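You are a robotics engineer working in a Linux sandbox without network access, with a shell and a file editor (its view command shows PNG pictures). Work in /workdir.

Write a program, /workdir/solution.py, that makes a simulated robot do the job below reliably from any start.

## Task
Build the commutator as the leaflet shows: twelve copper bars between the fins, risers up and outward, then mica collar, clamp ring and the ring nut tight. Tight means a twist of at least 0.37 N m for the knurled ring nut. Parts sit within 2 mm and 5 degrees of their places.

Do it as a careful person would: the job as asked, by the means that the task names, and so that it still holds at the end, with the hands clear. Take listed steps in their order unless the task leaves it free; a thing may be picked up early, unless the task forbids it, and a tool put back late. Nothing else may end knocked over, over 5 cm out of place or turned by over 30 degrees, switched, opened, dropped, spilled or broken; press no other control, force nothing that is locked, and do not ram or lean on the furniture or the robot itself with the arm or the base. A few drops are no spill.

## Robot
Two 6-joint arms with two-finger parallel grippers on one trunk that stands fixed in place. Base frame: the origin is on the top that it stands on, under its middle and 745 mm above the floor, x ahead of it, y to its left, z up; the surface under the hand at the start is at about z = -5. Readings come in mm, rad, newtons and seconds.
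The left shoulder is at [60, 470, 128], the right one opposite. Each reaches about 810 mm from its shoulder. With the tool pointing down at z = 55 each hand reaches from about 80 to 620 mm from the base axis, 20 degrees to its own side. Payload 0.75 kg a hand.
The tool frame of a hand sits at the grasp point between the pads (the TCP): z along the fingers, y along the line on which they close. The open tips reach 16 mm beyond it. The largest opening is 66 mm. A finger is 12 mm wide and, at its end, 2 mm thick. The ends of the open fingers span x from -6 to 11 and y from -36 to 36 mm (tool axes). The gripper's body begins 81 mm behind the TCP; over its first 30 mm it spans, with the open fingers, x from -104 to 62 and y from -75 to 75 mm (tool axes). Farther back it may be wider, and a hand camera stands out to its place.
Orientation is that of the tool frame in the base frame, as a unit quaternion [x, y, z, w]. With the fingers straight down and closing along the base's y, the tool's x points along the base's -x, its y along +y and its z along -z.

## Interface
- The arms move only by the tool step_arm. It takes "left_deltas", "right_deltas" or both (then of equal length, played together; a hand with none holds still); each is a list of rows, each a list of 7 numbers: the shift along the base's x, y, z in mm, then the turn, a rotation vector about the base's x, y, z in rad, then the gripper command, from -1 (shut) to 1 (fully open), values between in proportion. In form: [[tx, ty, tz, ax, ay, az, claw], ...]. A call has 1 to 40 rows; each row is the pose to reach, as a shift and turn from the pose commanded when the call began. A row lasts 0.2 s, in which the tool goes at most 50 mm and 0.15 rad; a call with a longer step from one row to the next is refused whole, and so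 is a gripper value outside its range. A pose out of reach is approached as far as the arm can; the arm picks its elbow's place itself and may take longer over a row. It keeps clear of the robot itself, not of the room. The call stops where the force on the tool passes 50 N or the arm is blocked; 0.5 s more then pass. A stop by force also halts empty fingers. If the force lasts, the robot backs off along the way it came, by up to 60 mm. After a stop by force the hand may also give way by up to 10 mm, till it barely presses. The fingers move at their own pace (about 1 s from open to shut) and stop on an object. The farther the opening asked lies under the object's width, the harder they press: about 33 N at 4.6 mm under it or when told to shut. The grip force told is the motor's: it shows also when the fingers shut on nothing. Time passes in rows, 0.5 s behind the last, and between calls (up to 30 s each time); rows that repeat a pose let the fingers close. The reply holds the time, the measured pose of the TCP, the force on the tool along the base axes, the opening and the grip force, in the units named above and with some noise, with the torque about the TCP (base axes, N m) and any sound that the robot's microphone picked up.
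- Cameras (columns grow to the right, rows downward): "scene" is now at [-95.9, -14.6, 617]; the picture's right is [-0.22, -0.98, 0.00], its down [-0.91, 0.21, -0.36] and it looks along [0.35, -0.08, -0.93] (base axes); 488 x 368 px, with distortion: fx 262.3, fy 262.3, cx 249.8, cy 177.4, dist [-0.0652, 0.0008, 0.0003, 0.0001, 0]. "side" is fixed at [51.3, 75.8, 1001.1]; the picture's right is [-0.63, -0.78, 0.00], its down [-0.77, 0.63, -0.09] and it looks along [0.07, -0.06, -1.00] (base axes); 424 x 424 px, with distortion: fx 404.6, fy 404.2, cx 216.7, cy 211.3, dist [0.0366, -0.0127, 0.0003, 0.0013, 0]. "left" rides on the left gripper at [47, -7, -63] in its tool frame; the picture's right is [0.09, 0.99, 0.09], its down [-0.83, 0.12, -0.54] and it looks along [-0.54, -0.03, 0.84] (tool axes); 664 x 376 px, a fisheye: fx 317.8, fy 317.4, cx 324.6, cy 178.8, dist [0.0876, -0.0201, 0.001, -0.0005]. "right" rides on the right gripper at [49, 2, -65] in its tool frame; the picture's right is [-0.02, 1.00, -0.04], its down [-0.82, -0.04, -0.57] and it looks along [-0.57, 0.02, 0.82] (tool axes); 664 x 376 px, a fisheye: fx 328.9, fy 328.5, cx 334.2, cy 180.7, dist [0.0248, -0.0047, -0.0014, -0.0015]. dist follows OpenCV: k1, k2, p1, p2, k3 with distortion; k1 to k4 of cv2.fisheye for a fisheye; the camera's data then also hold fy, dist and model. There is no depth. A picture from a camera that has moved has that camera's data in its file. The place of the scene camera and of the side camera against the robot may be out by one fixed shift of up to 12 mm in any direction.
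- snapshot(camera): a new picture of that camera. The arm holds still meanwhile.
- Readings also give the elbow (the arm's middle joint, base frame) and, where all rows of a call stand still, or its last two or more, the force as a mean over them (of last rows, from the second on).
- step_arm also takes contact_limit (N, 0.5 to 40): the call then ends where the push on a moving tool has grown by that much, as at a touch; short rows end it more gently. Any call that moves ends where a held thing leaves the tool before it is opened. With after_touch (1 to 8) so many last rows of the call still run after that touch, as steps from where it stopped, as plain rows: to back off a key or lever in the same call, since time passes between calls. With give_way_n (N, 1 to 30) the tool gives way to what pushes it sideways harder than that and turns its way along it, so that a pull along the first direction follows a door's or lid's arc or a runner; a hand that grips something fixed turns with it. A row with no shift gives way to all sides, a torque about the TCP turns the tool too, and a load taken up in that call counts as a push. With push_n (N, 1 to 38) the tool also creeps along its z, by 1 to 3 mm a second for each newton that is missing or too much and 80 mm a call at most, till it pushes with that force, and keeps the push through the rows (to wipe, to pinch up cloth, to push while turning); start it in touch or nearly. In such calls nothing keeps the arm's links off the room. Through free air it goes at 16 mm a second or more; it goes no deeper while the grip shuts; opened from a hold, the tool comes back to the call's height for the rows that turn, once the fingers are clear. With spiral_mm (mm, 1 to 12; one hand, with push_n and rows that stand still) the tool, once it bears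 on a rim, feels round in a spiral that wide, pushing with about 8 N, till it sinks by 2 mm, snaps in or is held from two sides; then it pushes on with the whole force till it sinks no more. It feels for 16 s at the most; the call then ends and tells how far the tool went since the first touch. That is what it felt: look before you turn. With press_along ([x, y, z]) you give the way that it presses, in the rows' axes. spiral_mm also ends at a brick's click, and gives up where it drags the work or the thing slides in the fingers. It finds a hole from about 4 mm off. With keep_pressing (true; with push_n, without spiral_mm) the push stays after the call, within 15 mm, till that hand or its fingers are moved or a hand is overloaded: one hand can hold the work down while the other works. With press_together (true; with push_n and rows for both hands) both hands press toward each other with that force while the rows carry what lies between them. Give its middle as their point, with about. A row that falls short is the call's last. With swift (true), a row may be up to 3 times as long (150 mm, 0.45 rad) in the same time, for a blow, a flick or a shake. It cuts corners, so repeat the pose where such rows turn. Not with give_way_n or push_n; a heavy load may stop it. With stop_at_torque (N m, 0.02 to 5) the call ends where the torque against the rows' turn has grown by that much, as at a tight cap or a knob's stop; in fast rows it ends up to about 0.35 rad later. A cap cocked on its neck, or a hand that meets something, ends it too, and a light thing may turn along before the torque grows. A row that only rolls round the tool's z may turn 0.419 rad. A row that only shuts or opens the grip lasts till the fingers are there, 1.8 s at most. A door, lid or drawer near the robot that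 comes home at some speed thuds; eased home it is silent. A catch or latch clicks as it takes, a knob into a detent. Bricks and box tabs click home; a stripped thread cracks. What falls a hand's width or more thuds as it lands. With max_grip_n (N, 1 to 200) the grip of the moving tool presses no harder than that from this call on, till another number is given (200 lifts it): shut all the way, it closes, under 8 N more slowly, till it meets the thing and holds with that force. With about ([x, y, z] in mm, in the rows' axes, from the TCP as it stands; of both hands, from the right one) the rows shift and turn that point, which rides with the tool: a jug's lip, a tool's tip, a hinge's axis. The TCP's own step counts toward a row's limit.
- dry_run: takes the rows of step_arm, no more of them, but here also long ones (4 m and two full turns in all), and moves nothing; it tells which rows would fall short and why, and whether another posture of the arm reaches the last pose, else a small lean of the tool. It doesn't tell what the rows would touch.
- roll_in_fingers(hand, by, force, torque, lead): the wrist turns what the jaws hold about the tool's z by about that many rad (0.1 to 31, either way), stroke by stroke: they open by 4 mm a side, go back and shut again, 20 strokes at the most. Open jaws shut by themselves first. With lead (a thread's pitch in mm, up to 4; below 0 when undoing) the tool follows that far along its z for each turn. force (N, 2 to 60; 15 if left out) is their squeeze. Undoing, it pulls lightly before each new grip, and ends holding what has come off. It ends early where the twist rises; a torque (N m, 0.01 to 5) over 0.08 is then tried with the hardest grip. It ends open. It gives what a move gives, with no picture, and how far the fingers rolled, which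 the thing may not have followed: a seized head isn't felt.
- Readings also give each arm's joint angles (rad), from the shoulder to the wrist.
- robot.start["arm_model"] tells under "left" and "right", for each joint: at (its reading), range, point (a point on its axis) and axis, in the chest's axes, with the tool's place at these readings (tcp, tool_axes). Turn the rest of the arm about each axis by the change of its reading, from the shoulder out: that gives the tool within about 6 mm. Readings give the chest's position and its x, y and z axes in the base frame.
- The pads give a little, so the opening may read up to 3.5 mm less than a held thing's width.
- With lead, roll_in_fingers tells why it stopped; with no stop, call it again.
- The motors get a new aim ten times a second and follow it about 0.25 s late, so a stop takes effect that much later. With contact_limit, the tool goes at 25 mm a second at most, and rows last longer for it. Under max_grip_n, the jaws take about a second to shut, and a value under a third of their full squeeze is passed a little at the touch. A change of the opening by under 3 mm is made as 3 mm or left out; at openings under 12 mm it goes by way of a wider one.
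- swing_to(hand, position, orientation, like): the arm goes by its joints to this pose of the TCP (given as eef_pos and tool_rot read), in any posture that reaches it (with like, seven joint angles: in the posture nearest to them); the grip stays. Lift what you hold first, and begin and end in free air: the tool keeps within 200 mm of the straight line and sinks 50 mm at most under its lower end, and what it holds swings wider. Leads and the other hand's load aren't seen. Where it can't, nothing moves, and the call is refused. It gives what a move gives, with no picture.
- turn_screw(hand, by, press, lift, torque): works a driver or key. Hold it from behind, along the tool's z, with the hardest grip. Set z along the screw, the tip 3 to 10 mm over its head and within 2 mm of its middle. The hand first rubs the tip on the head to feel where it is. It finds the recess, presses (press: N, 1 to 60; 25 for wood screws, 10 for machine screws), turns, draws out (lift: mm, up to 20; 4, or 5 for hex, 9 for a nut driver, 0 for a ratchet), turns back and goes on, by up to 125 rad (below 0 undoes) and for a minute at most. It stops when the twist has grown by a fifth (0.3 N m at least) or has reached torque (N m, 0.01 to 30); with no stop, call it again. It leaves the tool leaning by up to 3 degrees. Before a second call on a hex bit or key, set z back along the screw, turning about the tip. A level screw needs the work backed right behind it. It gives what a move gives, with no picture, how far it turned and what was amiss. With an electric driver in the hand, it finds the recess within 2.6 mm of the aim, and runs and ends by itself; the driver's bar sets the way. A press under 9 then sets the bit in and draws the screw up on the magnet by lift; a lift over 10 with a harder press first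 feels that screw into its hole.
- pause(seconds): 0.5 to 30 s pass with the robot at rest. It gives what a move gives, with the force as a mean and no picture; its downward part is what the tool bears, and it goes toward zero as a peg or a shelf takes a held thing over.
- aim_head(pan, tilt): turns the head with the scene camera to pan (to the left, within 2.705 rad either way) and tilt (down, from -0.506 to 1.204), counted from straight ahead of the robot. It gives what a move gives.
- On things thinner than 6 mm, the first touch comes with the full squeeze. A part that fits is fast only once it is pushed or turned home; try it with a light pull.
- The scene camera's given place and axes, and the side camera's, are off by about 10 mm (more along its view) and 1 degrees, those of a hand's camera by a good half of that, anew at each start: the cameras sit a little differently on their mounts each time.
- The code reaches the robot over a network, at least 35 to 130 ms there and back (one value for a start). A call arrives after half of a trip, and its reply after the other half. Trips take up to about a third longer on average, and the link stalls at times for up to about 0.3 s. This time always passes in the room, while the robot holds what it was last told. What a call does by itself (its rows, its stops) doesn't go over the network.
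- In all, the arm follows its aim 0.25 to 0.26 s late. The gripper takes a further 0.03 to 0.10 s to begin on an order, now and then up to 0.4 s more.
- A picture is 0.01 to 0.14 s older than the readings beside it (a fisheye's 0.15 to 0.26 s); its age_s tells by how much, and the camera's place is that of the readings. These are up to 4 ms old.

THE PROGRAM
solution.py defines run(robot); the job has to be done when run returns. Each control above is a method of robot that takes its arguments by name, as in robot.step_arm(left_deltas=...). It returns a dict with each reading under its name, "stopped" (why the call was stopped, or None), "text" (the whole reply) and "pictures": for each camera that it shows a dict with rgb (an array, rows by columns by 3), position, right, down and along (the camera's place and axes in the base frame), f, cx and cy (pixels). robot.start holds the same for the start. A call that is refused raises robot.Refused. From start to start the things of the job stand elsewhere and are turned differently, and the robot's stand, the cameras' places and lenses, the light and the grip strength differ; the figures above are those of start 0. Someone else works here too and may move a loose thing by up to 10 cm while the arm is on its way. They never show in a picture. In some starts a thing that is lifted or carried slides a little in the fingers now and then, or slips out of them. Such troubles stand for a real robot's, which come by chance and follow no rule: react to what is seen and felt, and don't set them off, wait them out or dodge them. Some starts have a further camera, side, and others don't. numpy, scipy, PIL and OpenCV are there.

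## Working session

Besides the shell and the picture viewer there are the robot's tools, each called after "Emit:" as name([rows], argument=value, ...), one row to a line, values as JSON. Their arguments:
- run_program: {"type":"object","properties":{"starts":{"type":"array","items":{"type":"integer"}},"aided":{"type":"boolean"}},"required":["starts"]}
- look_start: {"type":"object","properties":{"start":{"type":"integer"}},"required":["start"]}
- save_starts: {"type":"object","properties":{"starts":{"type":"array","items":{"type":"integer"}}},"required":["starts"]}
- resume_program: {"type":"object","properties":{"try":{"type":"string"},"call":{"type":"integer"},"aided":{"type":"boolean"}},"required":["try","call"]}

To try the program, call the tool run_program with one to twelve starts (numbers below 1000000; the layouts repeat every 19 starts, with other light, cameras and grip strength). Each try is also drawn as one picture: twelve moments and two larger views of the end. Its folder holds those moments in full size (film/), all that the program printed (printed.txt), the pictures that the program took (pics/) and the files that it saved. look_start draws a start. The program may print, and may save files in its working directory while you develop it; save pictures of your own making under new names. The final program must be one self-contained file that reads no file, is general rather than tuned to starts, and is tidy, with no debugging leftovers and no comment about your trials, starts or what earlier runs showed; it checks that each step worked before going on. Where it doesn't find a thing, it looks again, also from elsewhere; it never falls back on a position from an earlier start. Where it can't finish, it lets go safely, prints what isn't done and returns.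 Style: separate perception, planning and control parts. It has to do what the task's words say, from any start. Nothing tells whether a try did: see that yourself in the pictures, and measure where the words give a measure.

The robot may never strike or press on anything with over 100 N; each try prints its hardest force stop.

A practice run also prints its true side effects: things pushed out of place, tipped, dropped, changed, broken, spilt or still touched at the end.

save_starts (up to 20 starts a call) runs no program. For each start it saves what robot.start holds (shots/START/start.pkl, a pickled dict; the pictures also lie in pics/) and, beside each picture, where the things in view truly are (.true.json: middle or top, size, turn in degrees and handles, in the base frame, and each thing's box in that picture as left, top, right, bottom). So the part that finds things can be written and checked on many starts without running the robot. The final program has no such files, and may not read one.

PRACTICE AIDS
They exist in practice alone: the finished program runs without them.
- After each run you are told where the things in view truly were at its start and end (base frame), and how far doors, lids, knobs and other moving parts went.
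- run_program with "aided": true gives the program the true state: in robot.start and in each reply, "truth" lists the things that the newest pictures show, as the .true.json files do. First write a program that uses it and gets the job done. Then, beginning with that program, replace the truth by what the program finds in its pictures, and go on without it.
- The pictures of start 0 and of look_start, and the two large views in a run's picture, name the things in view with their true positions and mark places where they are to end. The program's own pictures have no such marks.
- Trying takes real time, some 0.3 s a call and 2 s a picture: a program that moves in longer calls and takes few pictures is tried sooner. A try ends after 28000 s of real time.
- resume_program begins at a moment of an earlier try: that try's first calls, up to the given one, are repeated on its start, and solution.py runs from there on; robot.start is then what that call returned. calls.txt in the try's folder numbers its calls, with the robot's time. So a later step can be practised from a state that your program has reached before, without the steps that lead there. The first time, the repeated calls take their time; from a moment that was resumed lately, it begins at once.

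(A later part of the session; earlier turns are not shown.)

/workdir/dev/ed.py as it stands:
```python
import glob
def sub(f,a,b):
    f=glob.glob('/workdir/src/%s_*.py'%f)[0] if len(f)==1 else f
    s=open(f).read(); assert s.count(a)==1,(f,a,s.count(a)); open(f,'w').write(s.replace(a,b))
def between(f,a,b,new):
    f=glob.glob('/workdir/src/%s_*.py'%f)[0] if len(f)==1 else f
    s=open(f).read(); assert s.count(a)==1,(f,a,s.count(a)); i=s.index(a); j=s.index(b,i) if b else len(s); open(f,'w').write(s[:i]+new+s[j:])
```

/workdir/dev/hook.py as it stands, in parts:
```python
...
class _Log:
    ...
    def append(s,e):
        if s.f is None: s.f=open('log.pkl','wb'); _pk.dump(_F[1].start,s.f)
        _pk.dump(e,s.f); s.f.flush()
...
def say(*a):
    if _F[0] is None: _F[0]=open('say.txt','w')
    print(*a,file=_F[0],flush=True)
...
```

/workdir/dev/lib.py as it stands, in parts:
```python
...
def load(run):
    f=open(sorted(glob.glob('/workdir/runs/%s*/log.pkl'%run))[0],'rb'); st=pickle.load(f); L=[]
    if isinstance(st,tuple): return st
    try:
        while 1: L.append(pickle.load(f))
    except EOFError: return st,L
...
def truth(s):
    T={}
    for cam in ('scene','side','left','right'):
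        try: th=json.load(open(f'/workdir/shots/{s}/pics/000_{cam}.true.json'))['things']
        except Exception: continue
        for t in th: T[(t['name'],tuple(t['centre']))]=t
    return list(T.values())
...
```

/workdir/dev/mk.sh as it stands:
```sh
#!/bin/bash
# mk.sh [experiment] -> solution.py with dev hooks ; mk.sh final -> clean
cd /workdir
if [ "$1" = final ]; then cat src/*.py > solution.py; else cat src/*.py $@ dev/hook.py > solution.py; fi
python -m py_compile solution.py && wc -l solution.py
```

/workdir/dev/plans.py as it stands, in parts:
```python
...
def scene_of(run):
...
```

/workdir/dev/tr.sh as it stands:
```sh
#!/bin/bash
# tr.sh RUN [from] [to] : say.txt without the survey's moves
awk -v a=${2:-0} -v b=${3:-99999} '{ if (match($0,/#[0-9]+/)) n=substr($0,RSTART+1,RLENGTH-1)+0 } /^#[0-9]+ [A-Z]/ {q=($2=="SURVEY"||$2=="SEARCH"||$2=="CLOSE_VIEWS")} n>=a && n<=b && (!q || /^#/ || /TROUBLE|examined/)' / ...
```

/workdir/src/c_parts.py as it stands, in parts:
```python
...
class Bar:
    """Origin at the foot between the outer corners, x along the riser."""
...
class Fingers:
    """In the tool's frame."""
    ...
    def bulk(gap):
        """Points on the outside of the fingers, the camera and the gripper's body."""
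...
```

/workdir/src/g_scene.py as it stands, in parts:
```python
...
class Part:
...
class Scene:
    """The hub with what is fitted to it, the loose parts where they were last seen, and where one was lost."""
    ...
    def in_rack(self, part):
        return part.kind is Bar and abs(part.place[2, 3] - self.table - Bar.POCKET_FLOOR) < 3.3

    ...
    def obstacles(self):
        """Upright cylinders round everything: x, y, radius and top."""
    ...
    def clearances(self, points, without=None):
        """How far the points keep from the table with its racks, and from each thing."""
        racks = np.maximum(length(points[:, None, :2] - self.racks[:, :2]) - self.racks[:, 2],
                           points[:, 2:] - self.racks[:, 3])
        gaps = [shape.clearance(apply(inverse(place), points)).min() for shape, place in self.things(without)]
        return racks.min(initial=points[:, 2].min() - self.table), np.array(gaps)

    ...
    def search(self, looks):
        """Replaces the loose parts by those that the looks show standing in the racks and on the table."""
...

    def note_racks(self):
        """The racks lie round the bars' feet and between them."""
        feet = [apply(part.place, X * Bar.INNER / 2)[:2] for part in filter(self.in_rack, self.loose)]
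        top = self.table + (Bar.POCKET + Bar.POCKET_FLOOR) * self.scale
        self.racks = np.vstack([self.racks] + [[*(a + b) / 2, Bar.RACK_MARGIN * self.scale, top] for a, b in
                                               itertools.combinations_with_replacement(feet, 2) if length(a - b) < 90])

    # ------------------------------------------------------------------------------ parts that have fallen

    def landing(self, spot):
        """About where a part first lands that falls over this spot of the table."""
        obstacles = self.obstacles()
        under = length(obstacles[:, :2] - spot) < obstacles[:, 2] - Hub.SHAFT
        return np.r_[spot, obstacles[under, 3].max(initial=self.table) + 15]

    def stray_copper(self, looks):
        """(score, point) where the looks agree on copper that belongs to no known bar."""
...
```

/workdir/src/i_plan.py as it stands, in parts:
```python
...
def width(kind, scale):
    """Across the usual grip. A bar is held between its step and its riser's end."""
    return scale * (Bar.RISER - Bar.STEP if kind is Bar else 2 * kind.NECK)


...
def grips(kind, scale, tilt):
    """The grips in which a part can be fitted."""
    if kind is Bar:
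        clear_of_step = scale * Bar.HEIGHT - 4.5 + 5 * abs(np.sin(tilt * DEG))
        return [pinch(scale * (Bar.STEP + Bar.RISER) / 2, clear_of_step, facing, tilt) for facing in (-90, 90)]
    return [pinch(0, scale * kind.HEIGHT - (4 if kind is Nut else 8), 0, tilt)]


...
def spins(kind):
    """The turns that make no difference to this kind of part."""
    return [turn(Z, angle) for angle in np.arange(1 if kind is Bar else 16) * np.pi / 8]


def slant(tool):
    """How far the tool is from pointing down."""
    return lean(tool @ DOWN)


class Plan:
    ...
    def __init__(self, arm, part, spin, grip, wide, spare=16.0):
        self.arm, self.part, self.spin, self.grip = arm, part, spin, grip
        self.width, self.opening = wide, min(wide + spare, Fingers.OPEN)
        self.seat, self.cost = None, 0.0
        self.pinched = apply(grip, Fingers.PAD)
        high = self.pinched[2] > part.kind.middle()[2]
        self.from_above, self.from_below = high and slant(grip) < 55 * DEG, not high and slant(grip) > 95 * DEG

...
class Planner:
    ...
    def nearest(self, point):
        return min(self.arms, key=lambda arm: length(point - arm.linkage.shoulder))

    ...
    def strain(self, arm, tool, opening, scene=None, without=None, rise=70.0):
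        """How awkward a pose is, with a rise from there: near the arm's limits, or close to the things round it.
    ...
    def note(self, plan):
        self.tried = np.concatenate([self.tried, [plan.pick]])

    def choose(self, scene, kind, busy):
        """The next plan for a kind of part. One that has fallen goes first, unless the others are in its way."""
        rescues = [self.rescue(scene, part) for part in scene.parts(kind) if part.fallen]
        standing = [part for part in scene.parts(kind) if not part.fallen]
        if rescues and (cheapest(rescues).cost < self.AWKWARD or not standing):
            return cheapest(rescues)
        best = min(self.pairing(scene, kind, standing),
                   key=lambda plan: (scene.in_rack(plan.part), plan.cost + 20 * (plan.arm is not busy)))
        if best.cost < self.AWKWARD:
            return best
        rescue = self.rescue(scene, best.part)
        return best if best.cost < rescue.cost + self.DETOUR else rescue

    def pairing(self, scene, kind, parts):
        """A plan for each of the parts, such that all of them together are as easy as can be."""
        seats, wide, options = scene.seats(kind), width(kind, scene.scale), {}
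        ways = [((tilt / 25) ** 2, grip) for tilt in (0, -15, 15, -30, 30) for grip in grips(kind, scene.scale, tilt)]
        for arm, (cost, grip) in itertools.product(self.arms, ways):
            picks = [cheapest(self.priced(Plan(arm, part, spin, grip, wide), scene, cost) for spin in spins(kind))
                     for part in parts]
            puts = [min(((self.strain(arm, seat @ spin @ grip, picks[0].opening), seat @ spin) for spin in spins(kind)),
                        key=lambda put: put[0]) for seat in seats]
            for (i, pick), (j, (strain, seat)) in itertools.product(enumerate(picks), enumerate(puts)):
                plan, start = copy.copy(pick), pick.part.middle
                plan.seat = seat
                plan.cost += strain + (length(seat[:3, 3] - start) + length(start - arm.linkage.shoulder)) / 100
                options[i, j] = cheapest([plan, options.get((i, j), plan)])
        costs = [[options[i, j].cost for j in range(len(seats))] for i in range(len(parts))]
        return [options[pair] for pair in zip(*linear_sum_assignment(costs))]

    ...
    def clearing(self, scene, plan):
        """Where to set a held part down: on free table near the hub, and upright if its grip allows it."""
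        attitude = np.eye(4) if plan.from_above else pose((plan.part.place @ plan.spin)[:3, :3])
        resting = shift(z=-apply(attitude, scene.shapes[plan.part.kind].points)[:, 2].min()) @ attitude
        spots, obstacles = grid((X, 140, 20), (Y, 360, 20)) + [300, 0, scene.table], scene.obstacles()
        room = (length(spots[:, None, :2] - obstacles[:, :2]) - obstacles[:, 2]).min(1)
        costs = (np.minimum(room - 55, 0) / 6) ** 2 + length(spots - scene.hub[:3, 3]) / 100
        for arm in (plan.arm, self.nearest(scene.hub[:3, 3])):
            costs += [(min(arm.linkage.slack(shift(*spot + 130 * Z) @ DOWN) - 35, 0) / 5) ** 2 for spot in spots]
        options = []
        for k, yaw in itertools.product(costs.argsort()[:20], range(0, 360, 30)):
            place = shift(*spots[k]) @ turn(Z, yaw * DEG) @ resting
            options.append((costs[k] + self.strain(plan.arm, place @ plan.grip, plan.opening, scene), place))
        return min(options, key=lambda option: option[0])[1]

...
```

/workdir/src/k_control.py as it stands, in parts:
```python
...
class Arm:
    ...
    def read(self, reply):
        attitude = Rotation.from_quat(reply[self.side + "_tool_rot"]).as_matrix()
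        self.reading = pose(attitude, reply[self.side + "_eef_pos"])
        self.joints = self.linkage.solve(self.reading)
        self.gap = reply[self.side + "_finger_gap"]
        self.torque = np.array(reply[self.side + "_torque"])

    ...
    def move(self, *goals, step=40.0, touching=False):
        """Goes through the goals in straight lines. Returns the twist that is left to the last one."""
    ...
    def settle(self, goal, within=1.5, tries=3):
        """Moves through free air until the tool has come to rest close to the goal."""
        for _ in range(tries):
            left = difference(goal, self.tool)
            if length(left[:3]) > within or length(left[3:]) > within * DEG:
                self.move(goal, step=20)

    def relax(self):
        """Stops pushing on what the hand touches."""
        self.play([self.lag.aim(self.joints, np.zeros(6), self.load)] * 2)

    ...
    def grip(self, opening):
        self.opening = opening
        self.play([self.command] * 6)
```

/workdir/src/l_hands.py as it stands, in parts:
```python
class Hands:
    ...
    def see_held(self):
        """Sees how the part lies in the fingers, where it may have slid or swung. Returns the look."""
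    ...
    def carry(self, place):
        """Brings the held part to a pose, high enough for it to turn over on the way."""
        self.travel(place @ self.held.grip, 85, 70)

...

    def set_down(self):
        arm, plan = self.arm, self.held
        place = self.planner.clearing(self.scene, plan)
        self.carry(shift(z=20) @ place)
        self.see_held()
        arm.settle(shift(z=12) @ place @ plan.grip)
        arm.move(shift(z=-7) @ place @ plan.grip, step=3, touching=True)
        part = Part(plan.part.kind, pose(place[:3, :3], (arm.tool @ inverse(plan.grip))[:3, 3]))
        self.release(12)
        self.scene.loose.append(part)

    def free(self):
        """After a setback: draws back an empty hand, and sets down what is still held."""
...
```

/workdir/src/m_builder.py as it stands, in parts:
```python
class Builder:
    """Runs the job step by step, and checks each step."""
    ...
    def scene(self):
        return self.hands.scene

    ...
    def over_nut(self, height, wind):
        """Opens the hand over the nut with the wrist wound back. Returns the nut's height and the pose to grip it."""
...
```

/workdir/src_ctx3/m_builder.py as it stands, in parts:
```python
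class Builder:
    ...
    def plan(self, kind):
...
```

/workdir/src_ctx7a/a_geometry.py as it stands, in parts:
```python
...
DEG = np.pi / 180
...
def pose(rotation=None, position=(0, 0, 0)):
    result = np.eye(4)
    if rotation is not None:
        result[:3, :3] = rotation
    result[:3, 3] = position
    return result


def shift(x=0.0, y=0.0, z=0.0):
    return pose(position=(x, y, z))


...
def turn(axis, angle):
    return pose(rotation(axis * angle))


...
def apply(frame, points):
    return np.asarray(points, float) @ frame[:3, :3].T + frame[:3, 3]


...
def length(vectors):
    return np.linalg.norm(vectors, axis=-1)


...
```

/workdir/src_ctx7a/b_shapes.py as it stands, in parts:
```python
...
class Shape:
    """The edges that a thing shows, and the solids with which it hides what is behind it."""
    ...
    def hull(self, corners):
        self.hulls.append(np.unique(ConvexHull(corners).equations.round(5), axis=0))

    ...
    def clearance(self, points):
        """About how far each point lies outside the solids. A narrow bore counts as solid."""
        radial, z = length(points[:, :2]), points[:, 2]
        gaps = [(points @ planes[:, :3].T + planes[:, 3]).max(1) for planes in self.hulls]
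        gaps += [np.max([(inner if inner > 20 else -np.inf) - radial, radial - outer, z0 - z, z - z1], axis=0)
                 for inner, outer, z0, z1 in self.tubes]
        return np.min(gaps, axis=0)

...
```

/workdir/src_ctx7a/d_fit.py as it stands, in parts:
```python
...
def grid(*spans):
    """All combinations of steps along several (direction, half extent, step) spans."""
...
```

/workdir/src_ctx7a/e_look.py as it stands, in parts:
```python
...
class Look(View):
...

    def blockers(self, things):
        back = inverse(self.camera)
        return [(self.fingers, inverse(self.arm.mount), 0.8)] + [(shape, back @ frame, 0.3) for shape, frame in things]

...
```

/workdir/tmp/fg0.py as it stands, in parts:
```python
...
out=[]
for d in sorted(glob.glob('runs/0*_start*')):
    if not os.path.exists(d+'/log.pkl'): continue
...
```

View /workdir/tmp/a.png

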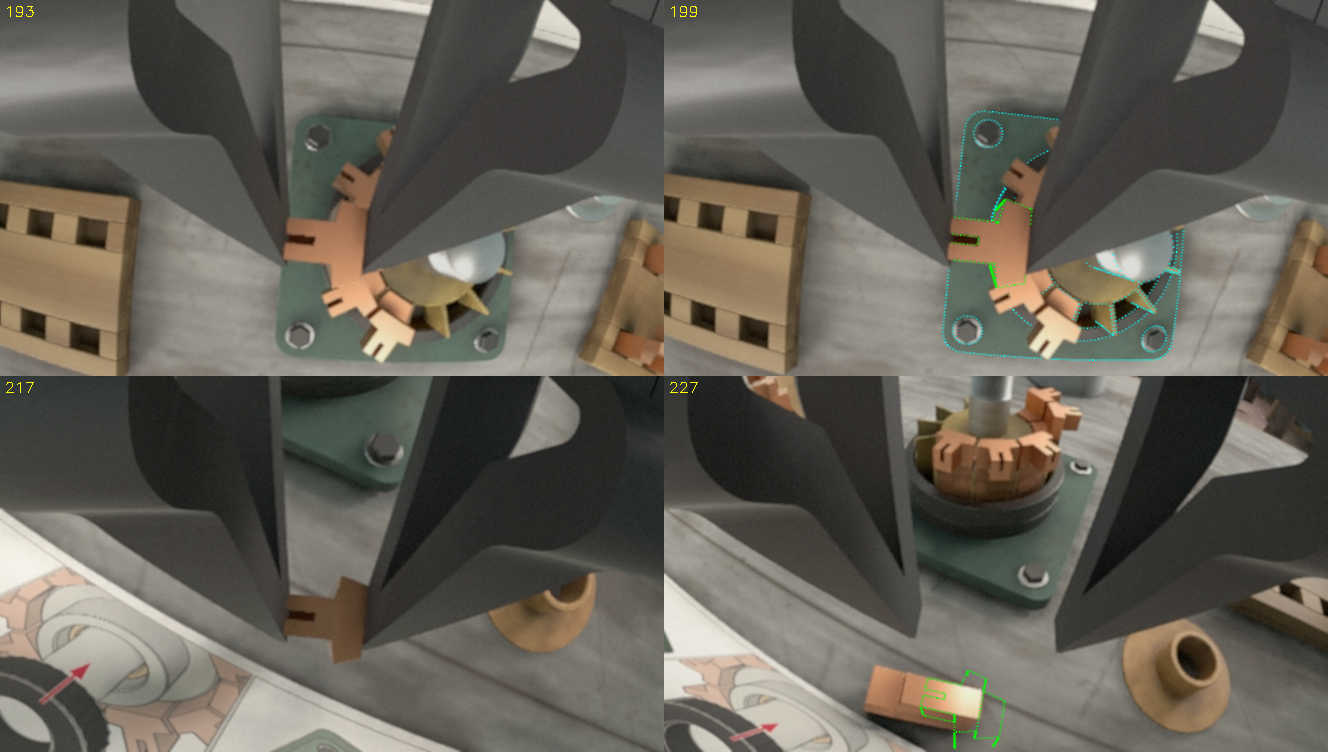

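```bash
cd /workdir && cat > tmp/ins.py <<'E'
import glob,re,collections,numpy as np
S=collections.defaultdict(list)
for f in sorted(glob.glob('runs/0*/say.txt')):
    L=open(f).read().split('\n'); tilt=None; st=0; k=0
    for l in L:
        m=re.search(r'plan .* tilt (\d+) slant',l)
        if m: tilt=int(m[1])
        if re.match(r'#\d+ [A-Z]',l):
            if 'INSERT_BAR' in l: st=1;k=0
            elif 'SEE_HELD' in l: k=0
            else: st=0
        if st and l.endswith(' T'):
            k+=1
            if k==3:
                z=float(re.search(r'left \[([^\]]*)\]',l)[1].split()[2]); S[tilt].append((-z-4,f.split('/')[1],l.split()[0]))
for t,v in sorted(S.items()):
    z=np.array([a[0] for a in v]); print(t,len(v),np.percentile(z,[1,10,50,90,99]).round(1),[(round(a[0],1),a[1][4:],a[2]) for a in v if a[0]>1.0])
E
python tmp/ins.py; cat dev/plans.py | head -30; grep -h -A1 "SET_DOWN" runs/0*/say.txt | grep move | sed -e 's/  */ /g' -e 's/.*move \[ *//' -e 's/\].*//' | awk '{printf "(%d,%d) ", $1,$2}'
```

```text
0 473 [-1.9 -1.2 -0.2  0.6  1.1] [(1.1, 'start17', '#170'), (1.1, 'start19', '#781'), (1.1, 'start104', '#149'), (2.7, 'start108', '#261'), (1.2, 'start111', '#423'), (3.4, 'start2003', '#194')]
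15 165 [-1.7 -1.2 -0.1  0.9  1.7] [(1.4, 'start5', '#486'), (1.1, 'start101', '#191'), (1.1, 'start105', '#92'), (1.1, 'start118', '#200'), (1.1, 'start2005', '#275'), (1.1, 'start2016', '#170'), (1.1, 'start2018', '#199'), (2.4, 'start31001', '#137'), (1.7, 'start31003', '#337'), (1.7, 'start31003', '#343'), (1.3, 'start31004', '#156')]
30 16 [-1.2 -0.6  0.9  2.9  3.4] [(2.2, 'start106', '#329'), (1.5, 'start106', '#336'), (1.5, 'start2005', '#317'), (1.3, 'start31003', '#207'), (3.1, 'start31004', '#197'), (3.4, 'start31004', '#204'), (2.7, 'start31004', '#211')]
# plans.py runs... : the planner's choices on the recorded scenes
import sys,re; exec(open('/workdir/dev/lib.py').read())
KN={k.NAME:k for k in KINDS}
def fromfr(s):
    v=[float(x) for x in s.split()]; return shift(*v[:3])@turn(Z,v[5]*DEG)
def scene_of(run):
    d=sorted(glob.glob('/workdir/runs/%s*'%run))[0]; st=pickle.load(open('/workdir/shots/%s/start.pkl'%d.split('start')[-1],'rb'))
    class Rb: start=st
    arms=[Arm(Rb,s) for s in('left','right')]
    t=open(d+'/say.txt').read(); a,b=t.split('SEARCH',1)
    m=re.findall(r'cal True \[(.*?)\] ([\d.]+) \[array\(\[(.*?)\]\), array\(\[(.*?)\]\)',a)[-1]
    sc=Scene(fromfr(m[0]),float(m[1]))
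    for arm,o in zip(arms,m[2:]): arm.offsets=np.array(eval(o))*DEG; arm.mount=inverse(arm.reading)@View(st['pictures'][arm.side]).given
    for l in b.split('\n')[1:]:
        m=re.match(r'\s+([a-z ]+) \[(.*?)\] [\d.]+',l)
        if not m: break
        if sc.lacks(KN[m[1]]): sc.loose.append(Part(KN[m[1]],fromfr(m[2])))
    sc.note_racks()
    return sc,Planner(arms,st['pictures']['scene']['position'])
if __name__=='__main__':
  for run in sys.argv[1:]:
    sc,P=scene_of(run); arm=P.arms[0]; out=[]; g=[]
    for kind in [Bar]*12+[Collar,ClampRing,Nut]:
        p=P.choose(sc,kind,arm); arm=p.arm; g.append(sc.clearances(apply(p.pick,Fingers.bulk(p.opening)),p.part)[0]); assert kind is not Bar or sc.in_rack(p.part)
        out.append('%s%.0f/%d'%(arm.side[0],p.cost,round(slant(p.grip)/DEG))); sc.loose.remove(p.part); sc.fitted.append(Part(kind,p.seat)); P.note(p)
    print(run[9:],*out,'gaps %.0f'%min(g[:12]),np.round(g[12:]),flush=True)
(357,-36) (377,-136) (382,-135) (354,-131) (224,57) (332,104) (162,-76) (342,96) (160,-82) (360,-8) (157,-5) (157,-2) (157,-43) (154,-117) (162,-42) (320,-114) (323,-119) (159,-115) (157,-2) (377,-135) (299,194) (394,133) (162,-37) 
```

```bash
cd /workdir && cat > tmp/cl.py <<'E'
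exec(open('/workdir/dev/lib.py').read())
sc=Scene(shift(270,0,20),1.0)
seats=sc.seats(Bar); w=width(Bar,1.0)
def fine(gap):
    pts=[]
    for side in(-1,1):
        for (x0,x1) in ((-1.1,-31),(8.8,25)):
            for (y0,y1) in ((0,8.5),(1.6,38)):
                pts.append(np.linspace([x0,side*(gap/2+y0),16],[x1,side*(gap/2+y1),-68],160))
    return np.vstack(pts)
for tilt in (0,-15,15,-30,30):
    for gi,g in enumerate(grips(Bar,1.0,tilt)):
        row=[]
        for nb in (1,-1):
            sc.fitted=[Part(Bar,seats[nb])]
            for pts in (Fingers.bulk(w+16),Fingers.bulk(w),fine(w),fine(w+8)):
                row.append(sc.clearances(apply(seats[0]@g,pts))[1][1])
        print(tilt,gi,np.round(row,1),'tip z',apply(g,fine(w))[:,2].min().round(1))
E
python tmp/cl.py; sed -n '/#18[0-3] /p' runs/030_start31004/say.txt | cut -c1-160 | head; grep "plan " runs/030_start31004/say.txt | sed -e 's/  */ /g' | cut -c1-170 | head -8
```

```text
0 0 [4.3 4.2 2.4 4.3 4.3 6.1 2.2 4.8] tip z 38.8
0 1 [4.3 6.1 2.2 4.8 4.3 4.2 2.4 4.3] tip z 38.8
-15 0 [4.2 5.5 1.2 4.2 6.8 5.  4.3 5.7] tip z 38.8
-15 1 [6.8 5.  4.3 5.7 4.2 5.5 1.2 4.2] tip z 38.8
15 0 [7.3 3.1 3.4 4.9 5.4 6.1 1.1 3.9] tip z 39.2
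15 1 [5.4 6.1 1.1 3.9 7.3 3.1 3.4 4.9] tip z 39.2
-30 0 [5.2 5.8 0.5 3.2 9.5 4.2 4.2 5.3] tip z 39.1
-30 1 [9.5 4.2 4.2 5.3 5.2 5.8 0.5 3.2] tip z 39.1
30 0 [8.8 2.8 2.8 4.6 6.9 6.3 0.4 2.8] tip z 39.9
30 1 [6.9 6.3 0.4 2.8 8.8 2.8 2.8 4.6] tip z 39.9
   #180 l move [317.4  75.8 134.5] left [-0.1  0.2 -1.2  0.1  0.1 -0.3] F [0.9, -0.5, -4.1] gap 50.3 Tz 0.08 
   #181 find 2007 score 0.46 sight 563 [276.4  49.5  20.6  -0.1  -0.1   9.6] vs exp [-0.6 -0.1 -0.8  0.1 -0.1  0.1]
   #181 find 494 score 0.59 sight 131 [311.3  78.4  24.1  -0.3   0.1  39.7] vs exp [ 0.4  0.1  3.4 -0.3 -0.1  0.2]
#181 CHOOSE  copper bar 
#181 TAKE 
   #183 l move [158.8 296.7  90.3] left [-0.  -1.6 -1.5 -0.2  0.1 -0.2] F [1.0, -0.5, 4.2] gap 36.0 Tz -0.06 
 plan left 4.92 [158.8 277.6 3.7 0. 0. 8.1] lean 0 tilt 15 slant 15 width 19.2 35 roll 0.25 -> [248.5 84.4 21.4 0. 0. 129.5] -1.54 slack 165.0
 plan left 4.98 [167.3 232.5 4.2 0. 0. -0.2] lean 0 tilt 0 slant 0 width 19.2 35 roll 0.44 -> [235. 65.5 21.4 0. 0. 159.5] -2.37 slack 144.0
 plan left 5.09 [236.4 244.1 3.7 0. 0. 12.2] lean 0 tilt 0 slant 0 width 19.2 35 roll 0.46 -> [321.4 57.1 21.4 0. 0. 9.5] 0.41 slack 91.0
 plan left 5.1 [228.9 288.5 3.9 0. 0. 10.4] lean 0 tilt 15 slant 15 width 19.2 35 roll 0.42 -> [292.8 91.8 21.4 0. 0. 69.5] -0.55 slack 96.0
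 plan left 5.54 [221.6 333.5 3.4 0. 0. 10.7] lean 0 tilt 15 slant 15 width 19.2 35 roll 0.48 -> [311.7 78.3 21.4 0. 0. 39.5] -0.09 slack 64.0
 plan left 6.03 [151.6 321.5 3.4 0. 0. 9.8] lean 0 tilt 30 slant 30 width 19.2 35 roll 0.2 -> [269.7 94. 21.4 0. 0. 99.5] -0.9 slack 115.0
 plan left 6.67 [404.9 135.2 13.3 0. 0. -60. ] lean 0 tilt 0 slant 0 width 19.2 35 roll 1.85 -> [269.7 94. 21.4 0. 0. 99.5] -1.21 slack 151.0
 plan left 5.07 [407.9 132.5 -1.3 25.2 -48.5 -56.1] lean 72 tilt 105 slant 33 width 21.6 37 roll -2.29 RESCUE
```

```bash
cd /workdir && cat > tmp/lf.py <<'E'
exec(open('/workdir/dev/lib.py').read())
for s in range(19):
    T=[t for k in (s,s+19) for t in truth(k) if 'leaflet' in t['name']]
    print(s,{k:v for k,v in T[0].items() if k not in('box','name')} if T else None, sorted({t['name'] for t in truth(s)}-{'copper bar','mica collar','steel clamp ring','knurled ring nut','pocket block','leaflet'}))
E
python tmp/lf.py | cut -c1-200; grep -l -i leaflet tmp/*.py dev/*.py
```

```text
0 {'centre': [515.0, 111.0, 136.0], 'size': [449.0, 206.0, 283.0], 'yaw': -75.0, 'tilt': 0, 'foot_top_z': [-5.0, 278.0]} []
1 {'centre': [518.0, -31.0, 132.0], 'size': [447.0, 205.0, 283.0], 'yaw': -87.0, 'tilt': 0, 'foot_top_z': [-9.0, 274.0]} []
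2 None []
3 {'centre': [506.0, 34.0, 137.0], 'size': [448.0, 205.0, 283.0], 'yaw': -93.0, 'tilt': 0, 'foot_top_z': [-5.0, 278.0]} []
4 None []
5 None []
6 {'centre': [562.0, -106.0, 127.0], 'size': [427.0, 196.0, 270.0], 'yaw': -100.0, 'tilt': 0, 'foot_top_z': [-8.0, 262.0]} []
7 None []
8 None []
9 {'centre': [510.0, 134.0, 131.0], 'size': [436.0, 200.0, 275.0], 'yaw': -80.0, 'tilt': 0, 'foot_top_z': [-7.0, 268.0]} []
10 None []
11 {'centre': [514.0, 33.0, 125.0], 'size': [420.0, 193.0, 266.0], 'yaw': -88.0, 'tilt': 0, 'foot_top_z': [-8.0, 258.0]} []
12 None []
13 None []
14 {'centre': [511.0, 10.0, 120.0], 'size': [407.0, 187.0, 257.0], 'yaw': -91.0, 'tilt': 0, 'foot_top_z': [-9.0, 249.0]} []
15 None []
16 None []
17 None []
18 {'centre': [587.0, -58.0, 115.0], 'size': [393.0, 180.0, 249.0], 'yaw': -102.0, 'tilt': 0, 'foot_top_z': [-10.0, 239.0]} []
tmp/lf.py
dev/e1.py
dev/e9.py
```

```bash
cd /workdir && cat > tmp/lf2.py <<'E'
exec(open('/workdir/dev/lib.py').read())
import re,collections
LF={0:(515,111,-75,449),1:(518,-31,-87,447),2:(549,-112,-111,405),3:(506,34,-93,448),6:(562,-106,-100,427),7:(529,-34,-103,428),8:(566,-6,-81,455),9:(510,134,-80,436),11:(514,33,-88,420),14:(511,10,-91,407),18:(587,-58,-102,393)}
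def board(L,table):
    x,y,yaw,w=LF[L]; k=w/449; F=shift(x,y,table)@turn(Z,(yaw+90)*DEG); s=Shape()
    s.hull(apply(F,[[a*k,b*w/2,c*k] for a,c in((-103,0),(42,283),(103,0)) for b in(-1,1)])); return s
if __name__=='__main__':
  out=collections.defaultdict(list)
  for d in sorted(glob.glob('runs/0*_start*')):
    L=int(d.split('start')[1])%19
    if L not in LF: continue
    st,LOG=load(d[5:]); c=[kw for k,kw,r,n in LOG if k=='cal'][-1]; B=board(L,c['hub'][2,3]-23)
    tags=[(int(m[1]),m[2]) for m in re.finditer(r'^#(\d+) (TAKE|SURVEY|SET_DOWN|CLOSE_VIEWS|INSERT_BAR|SLIP_ON|TIGHTEN|SPOT_HUB|LEAVE|HAND_OVER)',open(d+'/say.txt').read(),re.M)]
    best={}
    for k,kw,r,n in LOG:
        if k=='move':
            t=([b for a,b in tags if a<n] or ['START'])[-1]; g=B.clearance(apply(kw['goal'],Fingers.bulk(66))).min()
            best[t]=min(best.get(t,(999,0)),(round(g),n))
    for t,v in best.items(): out[t].append((v[0],'L%d'%L,d[5:].replace('_start','/'),v[1]))
  for t,v in out.items(): print(t,sorted(v)[:5])
E
python tmp/lf2.py
```

```text
START [(59, 'L0', '026/19', 2), (59, 'L0', '028/114', 2), (59, 'L0', '030/2014', 2), (77, 'L2', '028/116', 5), (77, 'L2', '030/2016', 5)]
SURVEY [(51, 'L0', '026/19', 8), (51, 'L0', '028/114', 7), (51, 'L0', '030/2014', 7), (68, 'L2', '028/116', 31), (69, 'L2', '030/2016', 31)]
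SPOT_HUB [(77, 'L2', '028/116', 64), (77, 'L2', '030/2016', 64), (88, 'L7', '027/102', 64), (88, 'L7', '029/2002', 64), (89, 'L7', '028/121', 64)]
TAKE [(-25, 'L14', '026/14', 720), (-2, 'L1', '028/115', 372), (-2, 'L1', '030/2015', 477), (7, 'L0', '026/19', 252), (11, 'L9', '027/104', 389)]
INSERT_BAR [(56, 'L14', '030/31003', 337), (57, 'L14', '026/14', 454), (61, 'L14', '029/2009', 330), (64, 'L14', '027/109', 320), (66, 'L1', '028/115', 296)]
CLOSE_VIEWS [(44, 'L0', '026/19', 331), (59, 'L0', '028/114', 325), (80, 'L9', '029/2004', 304), (131, 'L14', '026/14', 136), (131, 'L14', '029/2009', 136)]
HAND_OVER [(59, 'L0', '026/19', 365), (59, 'L0', '028/114', 210), (120, 'L11', '026/11', 384), (131, 'L14', '026/14', 743), (137, 'L14', '029/2009', 176)]
SET_DOWN [(13, 'L14', '026/14', 590), (17, 'L14', '029/2009', 182), (35, 'L0', '026/19', 1059), (41, 'L11', '026/11', 390), (67, 'L0', '028/114', 349)]
LEAVE [(59, 'L0', '026/19', 1333), (59, 'L0', '030/2014', 497), (77, 'L2', '028/116', 520), (77, 'L2', '030/2016', 484), (80, 'L9', '027/104', 477)]
SLIP_ON [(93, 'L0', '026/19', 856), (115, 'L1', '028/115', 337), (115, 'L14', '026/14', 788), (117, 'L14', '030/31003', 416), (118, 'L14', '027/109', 391)]
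TIGHTEN [(131, 'L14', '029/2009', 763), (141, 'L18', '028/113', 393), (141, 'L18', '030/2013', 440), (148, 'L0', '030/2014', 473), (149, 'L0', '026/19', 1316)]
```

```bash
cd /workdir && dev/tr.sh 028_start115 368 374 | grep -E "move|grip" | cut -c1-130; python - <<'E'
exec(open('dev/ed.py').read())
sub('i','''            puts = [min(((self.strain(arm, seat @ spin @ grip, picks[0].opening), seat @ spin) for spin in spins(kind)),
                        key=lambda put: put[0]) for seat in seats]
''','''            puts = [self.put(scene, picks[0], seat) for seat in seats]
''')
sub('i','''    def pairing(self, scene, kind, parts):
''','''    def put(self, scene, plan, seat):
        """The strain and the part's pose for the easiest way to bring it to a seat.

        Fingers that lean far over a fitted bar would come to rest on it before their own part is down.
        """
        options = []
        for place in (seat @ spin for spin in spins(plan.part.kind)):
            tool = place @ plan.grip
            over = apply(tool, Fingers.PAD - 40 * Z)[:2]
            leaning = slant(tool) > 20 * DEG and any(length(part.place[:2, 3] - over) < 15 for part in scene.fitted)
            options.append((self.strain(plan.arm, tool, plan.opening) + 8 * leaning, place))
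        return min(options, key=lambda option: option[0])

    def pairing(self, scene, kind, parts):
''')
sub('i','''        """Where to set a held part down: on free table near the hub, and upright if its grip allows it."""
''','''        """Where to set a held part down: on free table near the hub, and upright if its grip allows it.

        The whole hand keeps short of the table's far side, where the leaflet stands.
        """
''')
sub('i','''        spots, obstacles = grid((X, 140, 20), (Y, 360, 20)) + [300, 0, scene.table], scene.obstacles()
''','''        spots, obstacles = grid((X, 100, 20), (Y, 400, 20)) + [240, 0, scene.table], scene.obstacles()
''')
sub('i','''        for arm in (plan.arm, self.nearest(scene.hub[:3, 3])):
''','''        costs += (np.maximum(spots[:, 0] + Fingers.BODY_RADIUS - self.FAR_SIDE, 0) / 15) ** 2
        for base in [np.zeros(2)] + [arm.linkage.shoulder[:2] for arm in self.arms]:
            costs += (np.minimum(length(spots[:, :2] - base) - self.BERTH, 0) / 20) ** 2
        for arm in (plan.arm, self.nearest(scene.hub[:3, 3])):
''')
E
grep -n "MAST_BERTH" src/*.py; cat tmp/all.sh; cat tmp/t5.py | head -30
```

```text
 #368 r move [405.2 -320. 67.5] left [-0.1 0.6 -0.9 0.1 0.3 0.1] F [0.5, 0.2, 3.4] gap 65.9 
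 #370 r move [404.6 -319.5 22.6] left [-0.7 -0.6 0.4 0.1 -0.5 -0.1] F [0.7, 1.2, 3.0] gap 62.1 
 #372 r move [404.6 -319. 7.4] left [-0.6 0.9 0.7 0.1 -0.2 0.1] F [5.3, 1.9, 7.3] gap 62.1 T
 #373 grip [0] gap 44.6 pad [403.7 -322.7 -4.4]
 #374 r move [403.7 -319.8 28.6] left [-0.3 -0.5 -0.4 0.1 0.1 -0.2] F [-0.6, 1.7, -6.1] gap 44.6 
src/i_plan.py:79:    MAST, MAST_BERTH, BASE = 30.0, 180.0, 100.0
src/i_plan.py:261:        wide = ends * np.maximum(self.MAST_BERTH / length(ends), 1)[:, None]
python $1 024_start25 024_start20 025_start32 024_start21 024_start22 024_start29 023_start0 024_start26 024_start28 > tmp/b.txt & python $1 016_start11 025_start12 025_start34 025_start35 016_start17 024_start23 016_start5 024_start27 024_start37; wait; cat tmp/b.txt
__name__='x'; exec(open('dev/plans.py').read())
for run in sys.argv[1:]:
    sc,P=scene_of(run); arm=P.arms[0]; out=[]; at={a:P.parking(a) for a in P.arms}
    def go(a,g,hang=40,r=50):
        path=[a.joints_for(at[a])]
        for w in P.route(*([a] if P.route.__code__.co_argcount>6 else []),at[a],g,sc.obstacles(),hang,r): path+=a.linkage.line(path[-1],a.joints_for(w),40,.12)
        at[a]=g; return max(a.linkage.overhang(j) for j in path)
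    for kind in [Bar]*12+[Collar,ClampRing,Nut]:
        p=P.choose(sc,kind,arm)
        if p.arm is not arm: go(arm,P.parking(arm))
        arm=p.arm; o=go(arm,p.pick@shift(z=-35 if kind is Bar else -60)); sc.loose.remove(p.part); o=max(o,go(arm,shift(z=57)@p.seat@p.grip,63,24))
        out.append('%s%.0f/%d'%(arm.side[0],p.cost,round(slant(p.grip)/DEG))+('[%d]'%o if o>15 else '')); sc.fitted.append(Part(kind,p.seat)); P.note(p)
    print(run[9:],*out,flush=True)
```

```bash
cd /workdir && sed -i 's/MAST_BERTH/BERTH/' src/i_plan.py && sed -i "s/%d.split('start')\[-1\],'rb')/%(int(d.split('start')[-1])%19),'rb')/" dev/plans.py && cat > tmp/all.sh <<'E'
python $1 028_start{114,115,116,117,118,119,120,121,122} > tmp/b.txt & python $1 028_start123 029_start20{05,06,07,08,09,10,11,12} 028_start113 > tmp/c.txt; wait; cat tmp/b.txt tmp/c.txt
E
cat > tmp/t6.py <<'E'
__name__='x'; exec(open('tmp/lf2.py').read()); exec(open('dev/plans.py').read())
for run in sys.argv[1:]:
    sc,P=scene_of(run); L=int(run.split('start')[1])%19; arm=P.arms[0]; out=[]; o2=[]
    for i,kind in enumerate([Bar]*12+[Collar,ClampRing,Nut]):
        p=P.choose(sc,kind,arm); arm=p.arm; sc.loose.remove(p.part)
        t=round(slant(p.grip)/DEG)
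        if t>20 or p.cost>8 or p.seat is None: out.append('%d:%s%.0f/%d'%(i,arm.side[0],p.cost,t))
        if i in(0,7,13):
            pl=P.clearing(sc,p); ob=sc.obstacles(); room=(length(pl[:2,3]-ob[:,:2])-ob[:,2]).min()
            o2.append('%s(%d,%d) r%d s%.1f'%(arm.side[0],*pl[:2,3],room,P.strain(arm,pl@p.grip,p.opening,sc))+(' lf%d'%board(L,sc.table).clearance(apply(pl@p.grip,Fingers.bulk(40))).min() if L in LF else ''))
        sc.fitted.append(Part(kind,p.seat)); P.note(p)
    print('L%d'%L,*out,'|',' '.join(o2),flush=True)
E
timeout 550 bash tmp/all.sh tmp/t6.py
```

```text
L0 14:r9/0 | l(140,80) r27 s0.0 lf219 r(320,-120) r58 s0.0 lf74 r(320,-120) r58 s0.0 lf63
L1 14:r9/0 | l(140,60) r41 s0.0 lf197 r(280,-280) r64 s0.0 lf77 r(300,-180) r52 s0.0 lf50
L9 12:r8/15 14:l9/0 | l(280,200) r60 s0.0 lf66 r(300,-20) r29 s0.0 lf66 r(320,0) r43 s0.0 lf61
L10 10:r7/30 12:l9/15 | l(160,-40) r69 s0.0 r(180,-120) r57 s0.0 r(180,-120) r57 s0.0
L11 | l(340,0) r38 s0.0 lf34 r(220,-200) r48 s0.0 lf136 l(340,0) r38 s0.0 lf50
L12 13:l9/15 | l(160,0) r52 s0.0 r(140,-120) r54 s0.0 l(160,0) r52 s0.0
L13 14:r10/15 | l(340,0) r29 s0.0 r(320,-280) r54 s0.0 r(320,-280) r54 s0.0
L14 5:l8/30 14:r8/15 | l(220,60) r29 s0.0 lf130 r(300,-320) r53 s0.0 lf78 l(220,60) r29 s0.0 lf142
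L15 5:l13/15 14:r9/15 | l(140,120) r56 s0.0 r(160,-60) r63 s0.0 r(160,-60) r63 s0.0
L16 14:r10/0 | l(140,-60) r54 s0.0 r(140,-100) r53 s0.0 r(140,-100) r53 s0.0
L17 12:r9/15 14:r9/0 | l(300,160) r53 s0.0 r(160,-60) r71 s0.0 l(300,160) r53 s0.0
L18 14:r9/0 | l(160,100) r53 s0.0 lf295 r(160,-60) r50 s0.0 lf274 r(160,-60) r50 s0.0 lf264Traceback (most recent call last):
  File "/workdir/tmp/t6.py", line 5, in <module>
    p=P.choose(sc,kind,arm); arm=p.arm; sc.loose.remove(p.part)
  File "/workdir/src/i_plan.py", line 173, in choose
    best = min(self.pairing(scene, kind, standing),
               ~~~~~~~~~~~~^^^^^^^^^^^^^^^^^^^^^^^
  File "/workdir/src/i_plan.py", line 200, in pairing
    puts = [self.put(scene, picks[0], seat) for seat in seats]
                            ~~~~~^^^
IndexError: list index out of range
```

```bash
cd /workdir && python - <<'E'
exec(open('dev/ed.py').read())
sub('i','''        """The next plan for a kind of part. One that has fallen goes first, unless the others are in its way."""
''','''        """The next plan for a kind of part.

        One that has fallen goes first, unless the others are in its way; so does one that needs a leaning grip.
        """
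''')
sub('i','''plan.cost + 20 * (plan.arm is not busy)))''','''plan.cost + 20 * (plan.arm is not busy) - 3 * plan.leaning))''')
sub('i','''        self.pinched = apply(grip, Fingers.PAD)
''','''        self.pinched, self.leaning = apply(grip, Fingers.PAD), slant(grip) > 20 * DEG
''')
sub('i','''            leaning = slant(tool) > 20 * DEG and any(length(part.place[:2, 3] - over) < 15 for part in scene.fitted)
            options.append((self.strain(plan.arm, tool, plan.opening) + 8 * leaning, place))
''','''            rests = plan.leaning and any(length(part.place[:2, 3] - over) < 15 for part in scene.fitted)
            options.append((self.strain(plan.arm, tool, plan.opening) + 8 * rests, place))
''')
E
sed -i 's/028_start{114,115,116,117/030_start2016 028_start{114,115,117/' tmp/all.sh; awk 'length($0)>120 {print FILENAME": "$0}' src/*.py; timeout 550 bash tmp/all.sh tmp/t6.py 2>&1 | cut -c1-140
```

```text
src/i_plan.py:                    key=lambda plan: (scene.in_rack(plan.part), plan.cost + 20 * (plan.arm is not busy) - 3 * plan.leaning))
L2 12:l8/15 | l(160,60) r55 s0.0 lf259 r(160,60) r55 s0.0 lf274 r(280,-200) r54 s0.0 lf81
L0 14:r9/0 | l(140,80) r27 s0.0 lf219 r(320,-120) r58 s0.0 lf74 r(320,-120) r58 s0.0 lf63
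L1 14:r9/0 | l(140,60) r41 s0.0 lf197 r(280,-280) r64 s0.0 lf77 r(300,-180) r52 s0.0 lf50
L3 14:l8/0 | l(300,140) r57 s0.0 lf49 r(340,0) r39 s0.1 lf18 r(340,0) r39 s0.0 lf34
L4 14:r8/0 | l(160,-40) r64 s0.0 r(180,-100) r55 s0.0 l(160,-40) r64 s0.0
L5 12:l8/15 14:r11/0 | l(160,0) r51 s0.0 r(160,-120) r55 s0.0 r(160,-120) r55 s0.0
L6 | l(140,0) r39 s0.0 lf277 r(140,-140) r55 s0.0 lf222 r(140,-140) r55 s0.0 lf231
L7 | l(340,0) r24 s0.1 lf38 r(280,-360) r55 s0.0 lf76 l(340,0) r24 s0.0 lf24
L8 | l(140,60) r34 s0.0 lf236 r(300,-300) r62 s0.0 lf130 l(140,60) r34 s0.0 lf225
L9 12:r8/15 14:l9/0 | l(280,200) r60 s0.0 lf66 r(300,-20) r29 s0.0 lf66 r(320,0) r43 s0.0 lf61
L10 5:r7/30 12:l9/15 | l(160,-40) r69 s0.0 r(180,-120) r57 s0.0 r(180,-120) r57 s0.0
L11 6:r6/30 | l(340,0) r38 s0.0 lf34 r(220,-200) r48 s0.0 lf136 l(340,0) r38 s0.0 lf50
L12 13:l9/15 | l(160,0) r52 s0.0 r(140,-120) r54 s0.0 l(160,0) r52 s0.0
L13 14:r10/15 | l(340,0) r29 s0.0 r(320,-280) r54 s0.0 r(320,-280) r54 s0.0
L14 0:l8/30 1:l8/30 14:r8/15 | l(220,60) r29 s0.0 lf70 r(300,-320) r53 s0.0 lf78 l(220,60) r29 s0.0 lf142
L15 0:l6/30 14:r9/15 | l(140,120) r56 s0.0 r(160,-60) r63 s0.0 r(160,-60) r63 s0.0
L16 14:r10/0 | l(140,-60) r54 s0.0 r(140,-100) r53 s0.0 r(140,-100) r53 s0.0
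L17 12:r9/15 14:r9/0 | l(300,160) r53 s0.0 r(160,-60) r71 s0.0 l(300,160) r53 s0.0
L18 14:r9/0 | l(160,100) r53 s0.0 lf295 r(160,-60) r50 s0.0 lf274 r(160,-60) r50 s0.0 lf264
```

```bash
cd /workdir && grep -h -A8 "SET_DOWN" runs/0*/say.txt | grep " T$" | sed -e 's/.*left \[//' -e 's/\].*//' | awk '{printf "%s ", $3}'; echo; python - <<'E'
exec(open('dev/ed.py').read())
sub('i','''        best = min(self.pairing(scene, kind, standing),
                   key=lambda plan: (scene.in_rack(plan.part), plan.cost + 20 * (plan.arm is not busy) - 3 * plan.leaning))
''','''
        def rank(plan):
            return scene.in_rack(plan.part), plan.cost + 20 * (plan.arm is not busy) - 3 * plan.leaning

        best = min(self.pairing(scene, kind, standing), key=rank)
''')
between('l','    def set_down(self):','        part = Part(plan.part.kind, pose(place','''    def set_down(self):
        """Puts the held part on the table, at another spot if something holds the hand up on its way down."""
        arm, plan = self.arm, self.held
        for _ in range(3):
            place = self.planner.clearing(self.scene, plan)
            self.carry(shift(z=20) @ place)
            self.see_held()
            arm.settle(shift(z=12) @ place @ plan.grip)
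            if arm.move(shift(z=-7) @ place @ plan.grip, step=3, touching=True)[2] > -16:
                break
            self.scene.block(place[:2, 3])
''')
sub('g','''    # ------------------------------------------------------------------------------ parts that have fallen
''','''    def block(self, spot):
        """Treats a spot of the table as if a rack stood there."""
        self.racks = np.vstack([self.racks, [*spot, Bar.RACK_MARGIN, self.table + Bar.POCKET + Bar.POCKET_FLOOR]])

    # ------------------------------------------------------------------------------ parts that have fallen
''')
between('g','    def note_racks(self):','    def block','''    def note_racks(self):
        """The racks lie round the bars' feet and between them."""
        feet = [apply(part.place, X * Bar.INNER / 2)[:2] for part in filter(self.in_rack, self.loose)]
        for a, b in itertools.combinations_with_replacement(feet, 2):
            if length(a - b) < 90:
                self.block((a + b) / 2)

''')
sub('g','''        """Treats a spot of the table as if a rack stood there."""
        self.racks = np.vstack([self.racks, [*spot, Bar.RACK_MARGIN, self.table + Bar.POCKET + Bar.POCKET_FLOOR]])
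''','''        """Notes that a rack, or something like it, stands on this spot of the table."""
        top = self.table + (Bar.POCKET + Bar.POCKET_FLOOR) * self.scale
        self.racks = np.vstack([self.racks, [*spot, Bar.RACK_MARGIN * self.scale, top]])
''')
E
grep -n "OVER_NUT\|TIGHTEN\|WRING\|LEAVE" runs/030_start2018/say.txt | tr '\n' ' '; grep -h REPLAY dev/e*.py | head -3; tail -3 runs/030_start2018/calls.txt | cut -c1-100
```

```text
-5.6 -4.5 -4.6 -5.6 -6.6 -8.2 -6.7 -5.9 -7.9 -8.4 -5.1 -6.1 -7.1 -6.8 -7.2 -5.4 -6.4 -7.4 -5.4 -4.9 -7.1 -23.1 -6.1 
493:#407 TIGHTEN 495:#408 OVER_NUT   506:#420 OVER_NUT   517:#433 OVER_NUT   526:#444 OVER_NUT   538:#458 OVER_NUT   549:#471 OVER_NUT   557:#481 WRING 571:#493 OVER_NUT   574:#495 LEAVE REPLAY=('008',90)
REPLAY=('011_start6',426)
497 1085.1 s step_arm
498 1087.0 s step_arm
499 1090.6 s step_arm
```

```bash
cd /workdir && cat > dev/e11.py <<'E'
REPLAY=('030_start2018',495)
def _leave(self):
    arm=self.arm
    for dz,roll,dx in ((0,0,0),(0,8,0),(0,16,0),(0,24,0),(-3,0,0),(-3,8,0),(-3,16,0),(-3,24,0),(2.5,0,0),(2.5,12,0)):
        h,grip=self.over_nut(0.5,(40+roll)*DEG)
        arm.settle(shift(z=dz)@grip@shift(dx),within=1.0,tries=4)
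        arm.grip(0); arm.relax(); T=[]; G=[arm.gap]
        for k in range(14):
            try: arm.roll(1.5*DEG,0)
            except Trouble: break
            T.append(int(round(arm.torque[2]*100))); G.append(arm.gap)
        print(dz,roll,'F',arm.robot.last[arm.side+'_grip_force'],T,G[0],min(G),max(G))
        arm.grip(min(arm.gap+13,66))
Builder.leave=_leave
E
dev/mk.sh dev/e11.py
```

```text
2098 solution.py
```

Emit:
resume_program(try="030_start2018", call=495)

```text
start 2018: the program ran to its end; ended at 1380 s after 215 calls; force stops 0; side effects: the hand isn't clear of wc mica; picture: runs/031_start2018/film.png
truly, at the start (base frame, mm): copper bar middle [212.0, 131.0, 26.0], turned 16.0 degrees; copper bar middle [218.0, 89.0, 26.0], turned 7.0 degrees; copper bar middle [223.0, 47.0, 26.0], turned 13.0 degrees; copper bar middle [277.0, 139.0, 26.0], turned 7.0 degrees; copper bar middle [284.0, 96.0, 26.0], turned 8.0 degrees; copper bar middle [288.0, 55.0, 26.0], turned 7.0 degrees; copper bar middle [259.0, -152.0, 26.0], turned -12.0 degrees; copper bar middle [250.0, -193.0, 26.0], turned -12.0 degrees; copper bar middle [241.0, -234.0, 26.0], turned -12.0 degrees; copper bar middle [324.0, -165.0, 26.0], turned -12.0 degrees; copper bar middle [315.0, -207.0, 26.0], turned -12.0 degrees; copper bar middle [306.0, -248.0, 26.0], turned -12.0 degrees; mica collar middle [416.0, -224.0, 7.0], turned -101.0 degrees; steel clamp ring middle [403.0, 94.0, 9.0], turned -102.0 degrees; knurled ring nut middle [382.0, -355.0, 3.0], turned 127.0 degrees; pocket block middle [245.0, 92.0, 6.0], turned -83.0 degrees
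truly, at the end (base frame, mm): copper bar middle [294.0, -10.0, 43.0], turned 116.0 degrees; copper bar middle [277.0, -24.0, 43.0], turned 146.0 degrees; copper bar middle [270.0, -44.0, 43.0], turned 176.0 degrees; copper bar middle [348.0, -30.0, 43.0], turned 26.0 degrees; copper bar middle [334.0, -13.0, 43.0], turned 56.0 degrees; copper bar middle [314.0, -7.0, 43.0], turned 86.0 degrees; copper bar middle [275.0, -65.0, 43.0], turned -154.0 degrees; copper bar middle [288.0, -81.0, 43.0], turned -124.0 degrees; copper bar middle [308.0, -88.0, 43.0], turned -94.0 degrees; copper bar middle [352.0, -50.0, 43.0], turned -4.0 degrees; copper bar middle [345.0, -70.0, 43.0], turned -34.0 degrees; copper bar middle [329.0, -84.0, 43.0], turned -64.0 degrees; mica collar middle [312.0, -47.0, 63.0], turned 131.0 degrees; steel clamp ring middle [313.0, -48.0, 67.0], turned -109.0 degrees; knurled ring nut middle [311.0, -47.0, 84.0], turned 99.0 degrees; pocket block middle [278.0, -199.0, 6.0], turned -102.0 degrees
twist 0.43
0 0 F 28.9 [56, 54, 53, 48, 42, 38, 31, 28, 27, 10, 11, 16, 41, 71] 43.5 42.2 43.5
0 8 F 32.7 [70, 79, 82, 75, 69, 65, 64, 54, 58, 49, 44, 40, 33, 30] 42.4 42.4 43.5
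0 16 F 33.0 [27, 18, 12, 13, 35, 58, 76, 80, 57, 90, 79, 74, 75, 78] 43.1 42.2 43.2
0 24 F 29.5 [50, 50, 40, 39, 33, 26, 25, 22, 11, 23, 38, 56, 68, 78] 43.5 42.2 43.5
-3 0 F 33.0 [11, 15, 11, 13, 12, 14, 14, 11, 10, 12, 14, 13, 12, 15] 45.8 45.8 45.8
-3 8 F 33.3 [15, 11, 14, 13, 15, 20, 20, 20, 17, 20, 22, 32, 39, 58] 45.8 42.1 45.8
-3 16 F 33.2 [57, 69, 86, 84, 80, 70, 68, 60, 56, 49, 46, 41, 35, 27] 42.4 42.4 43.5
-3 24 F 32.8 [27, 17, 14, 4, 6, 29, 53, 70, 82, 82, 82, 64, 64, 63] 43.2 42.2 43.2
2.5 0 F 29.8 [41, 35, 37, 31, 26, 19, 17, 4, 6, 13, 41, 60, 71, 79] 43.5 42.2 43.5
2.5 12 F 31.9 [65, 80, 81, 77, 69, 61, 61, 74, 64, 34, 41, 43, 46, 49] 42.2 42.1 43.3
Done: twelve bars, the collar and the clamp ring are fitted, and the ring nut is tight.
cpu 57 MB 315
```

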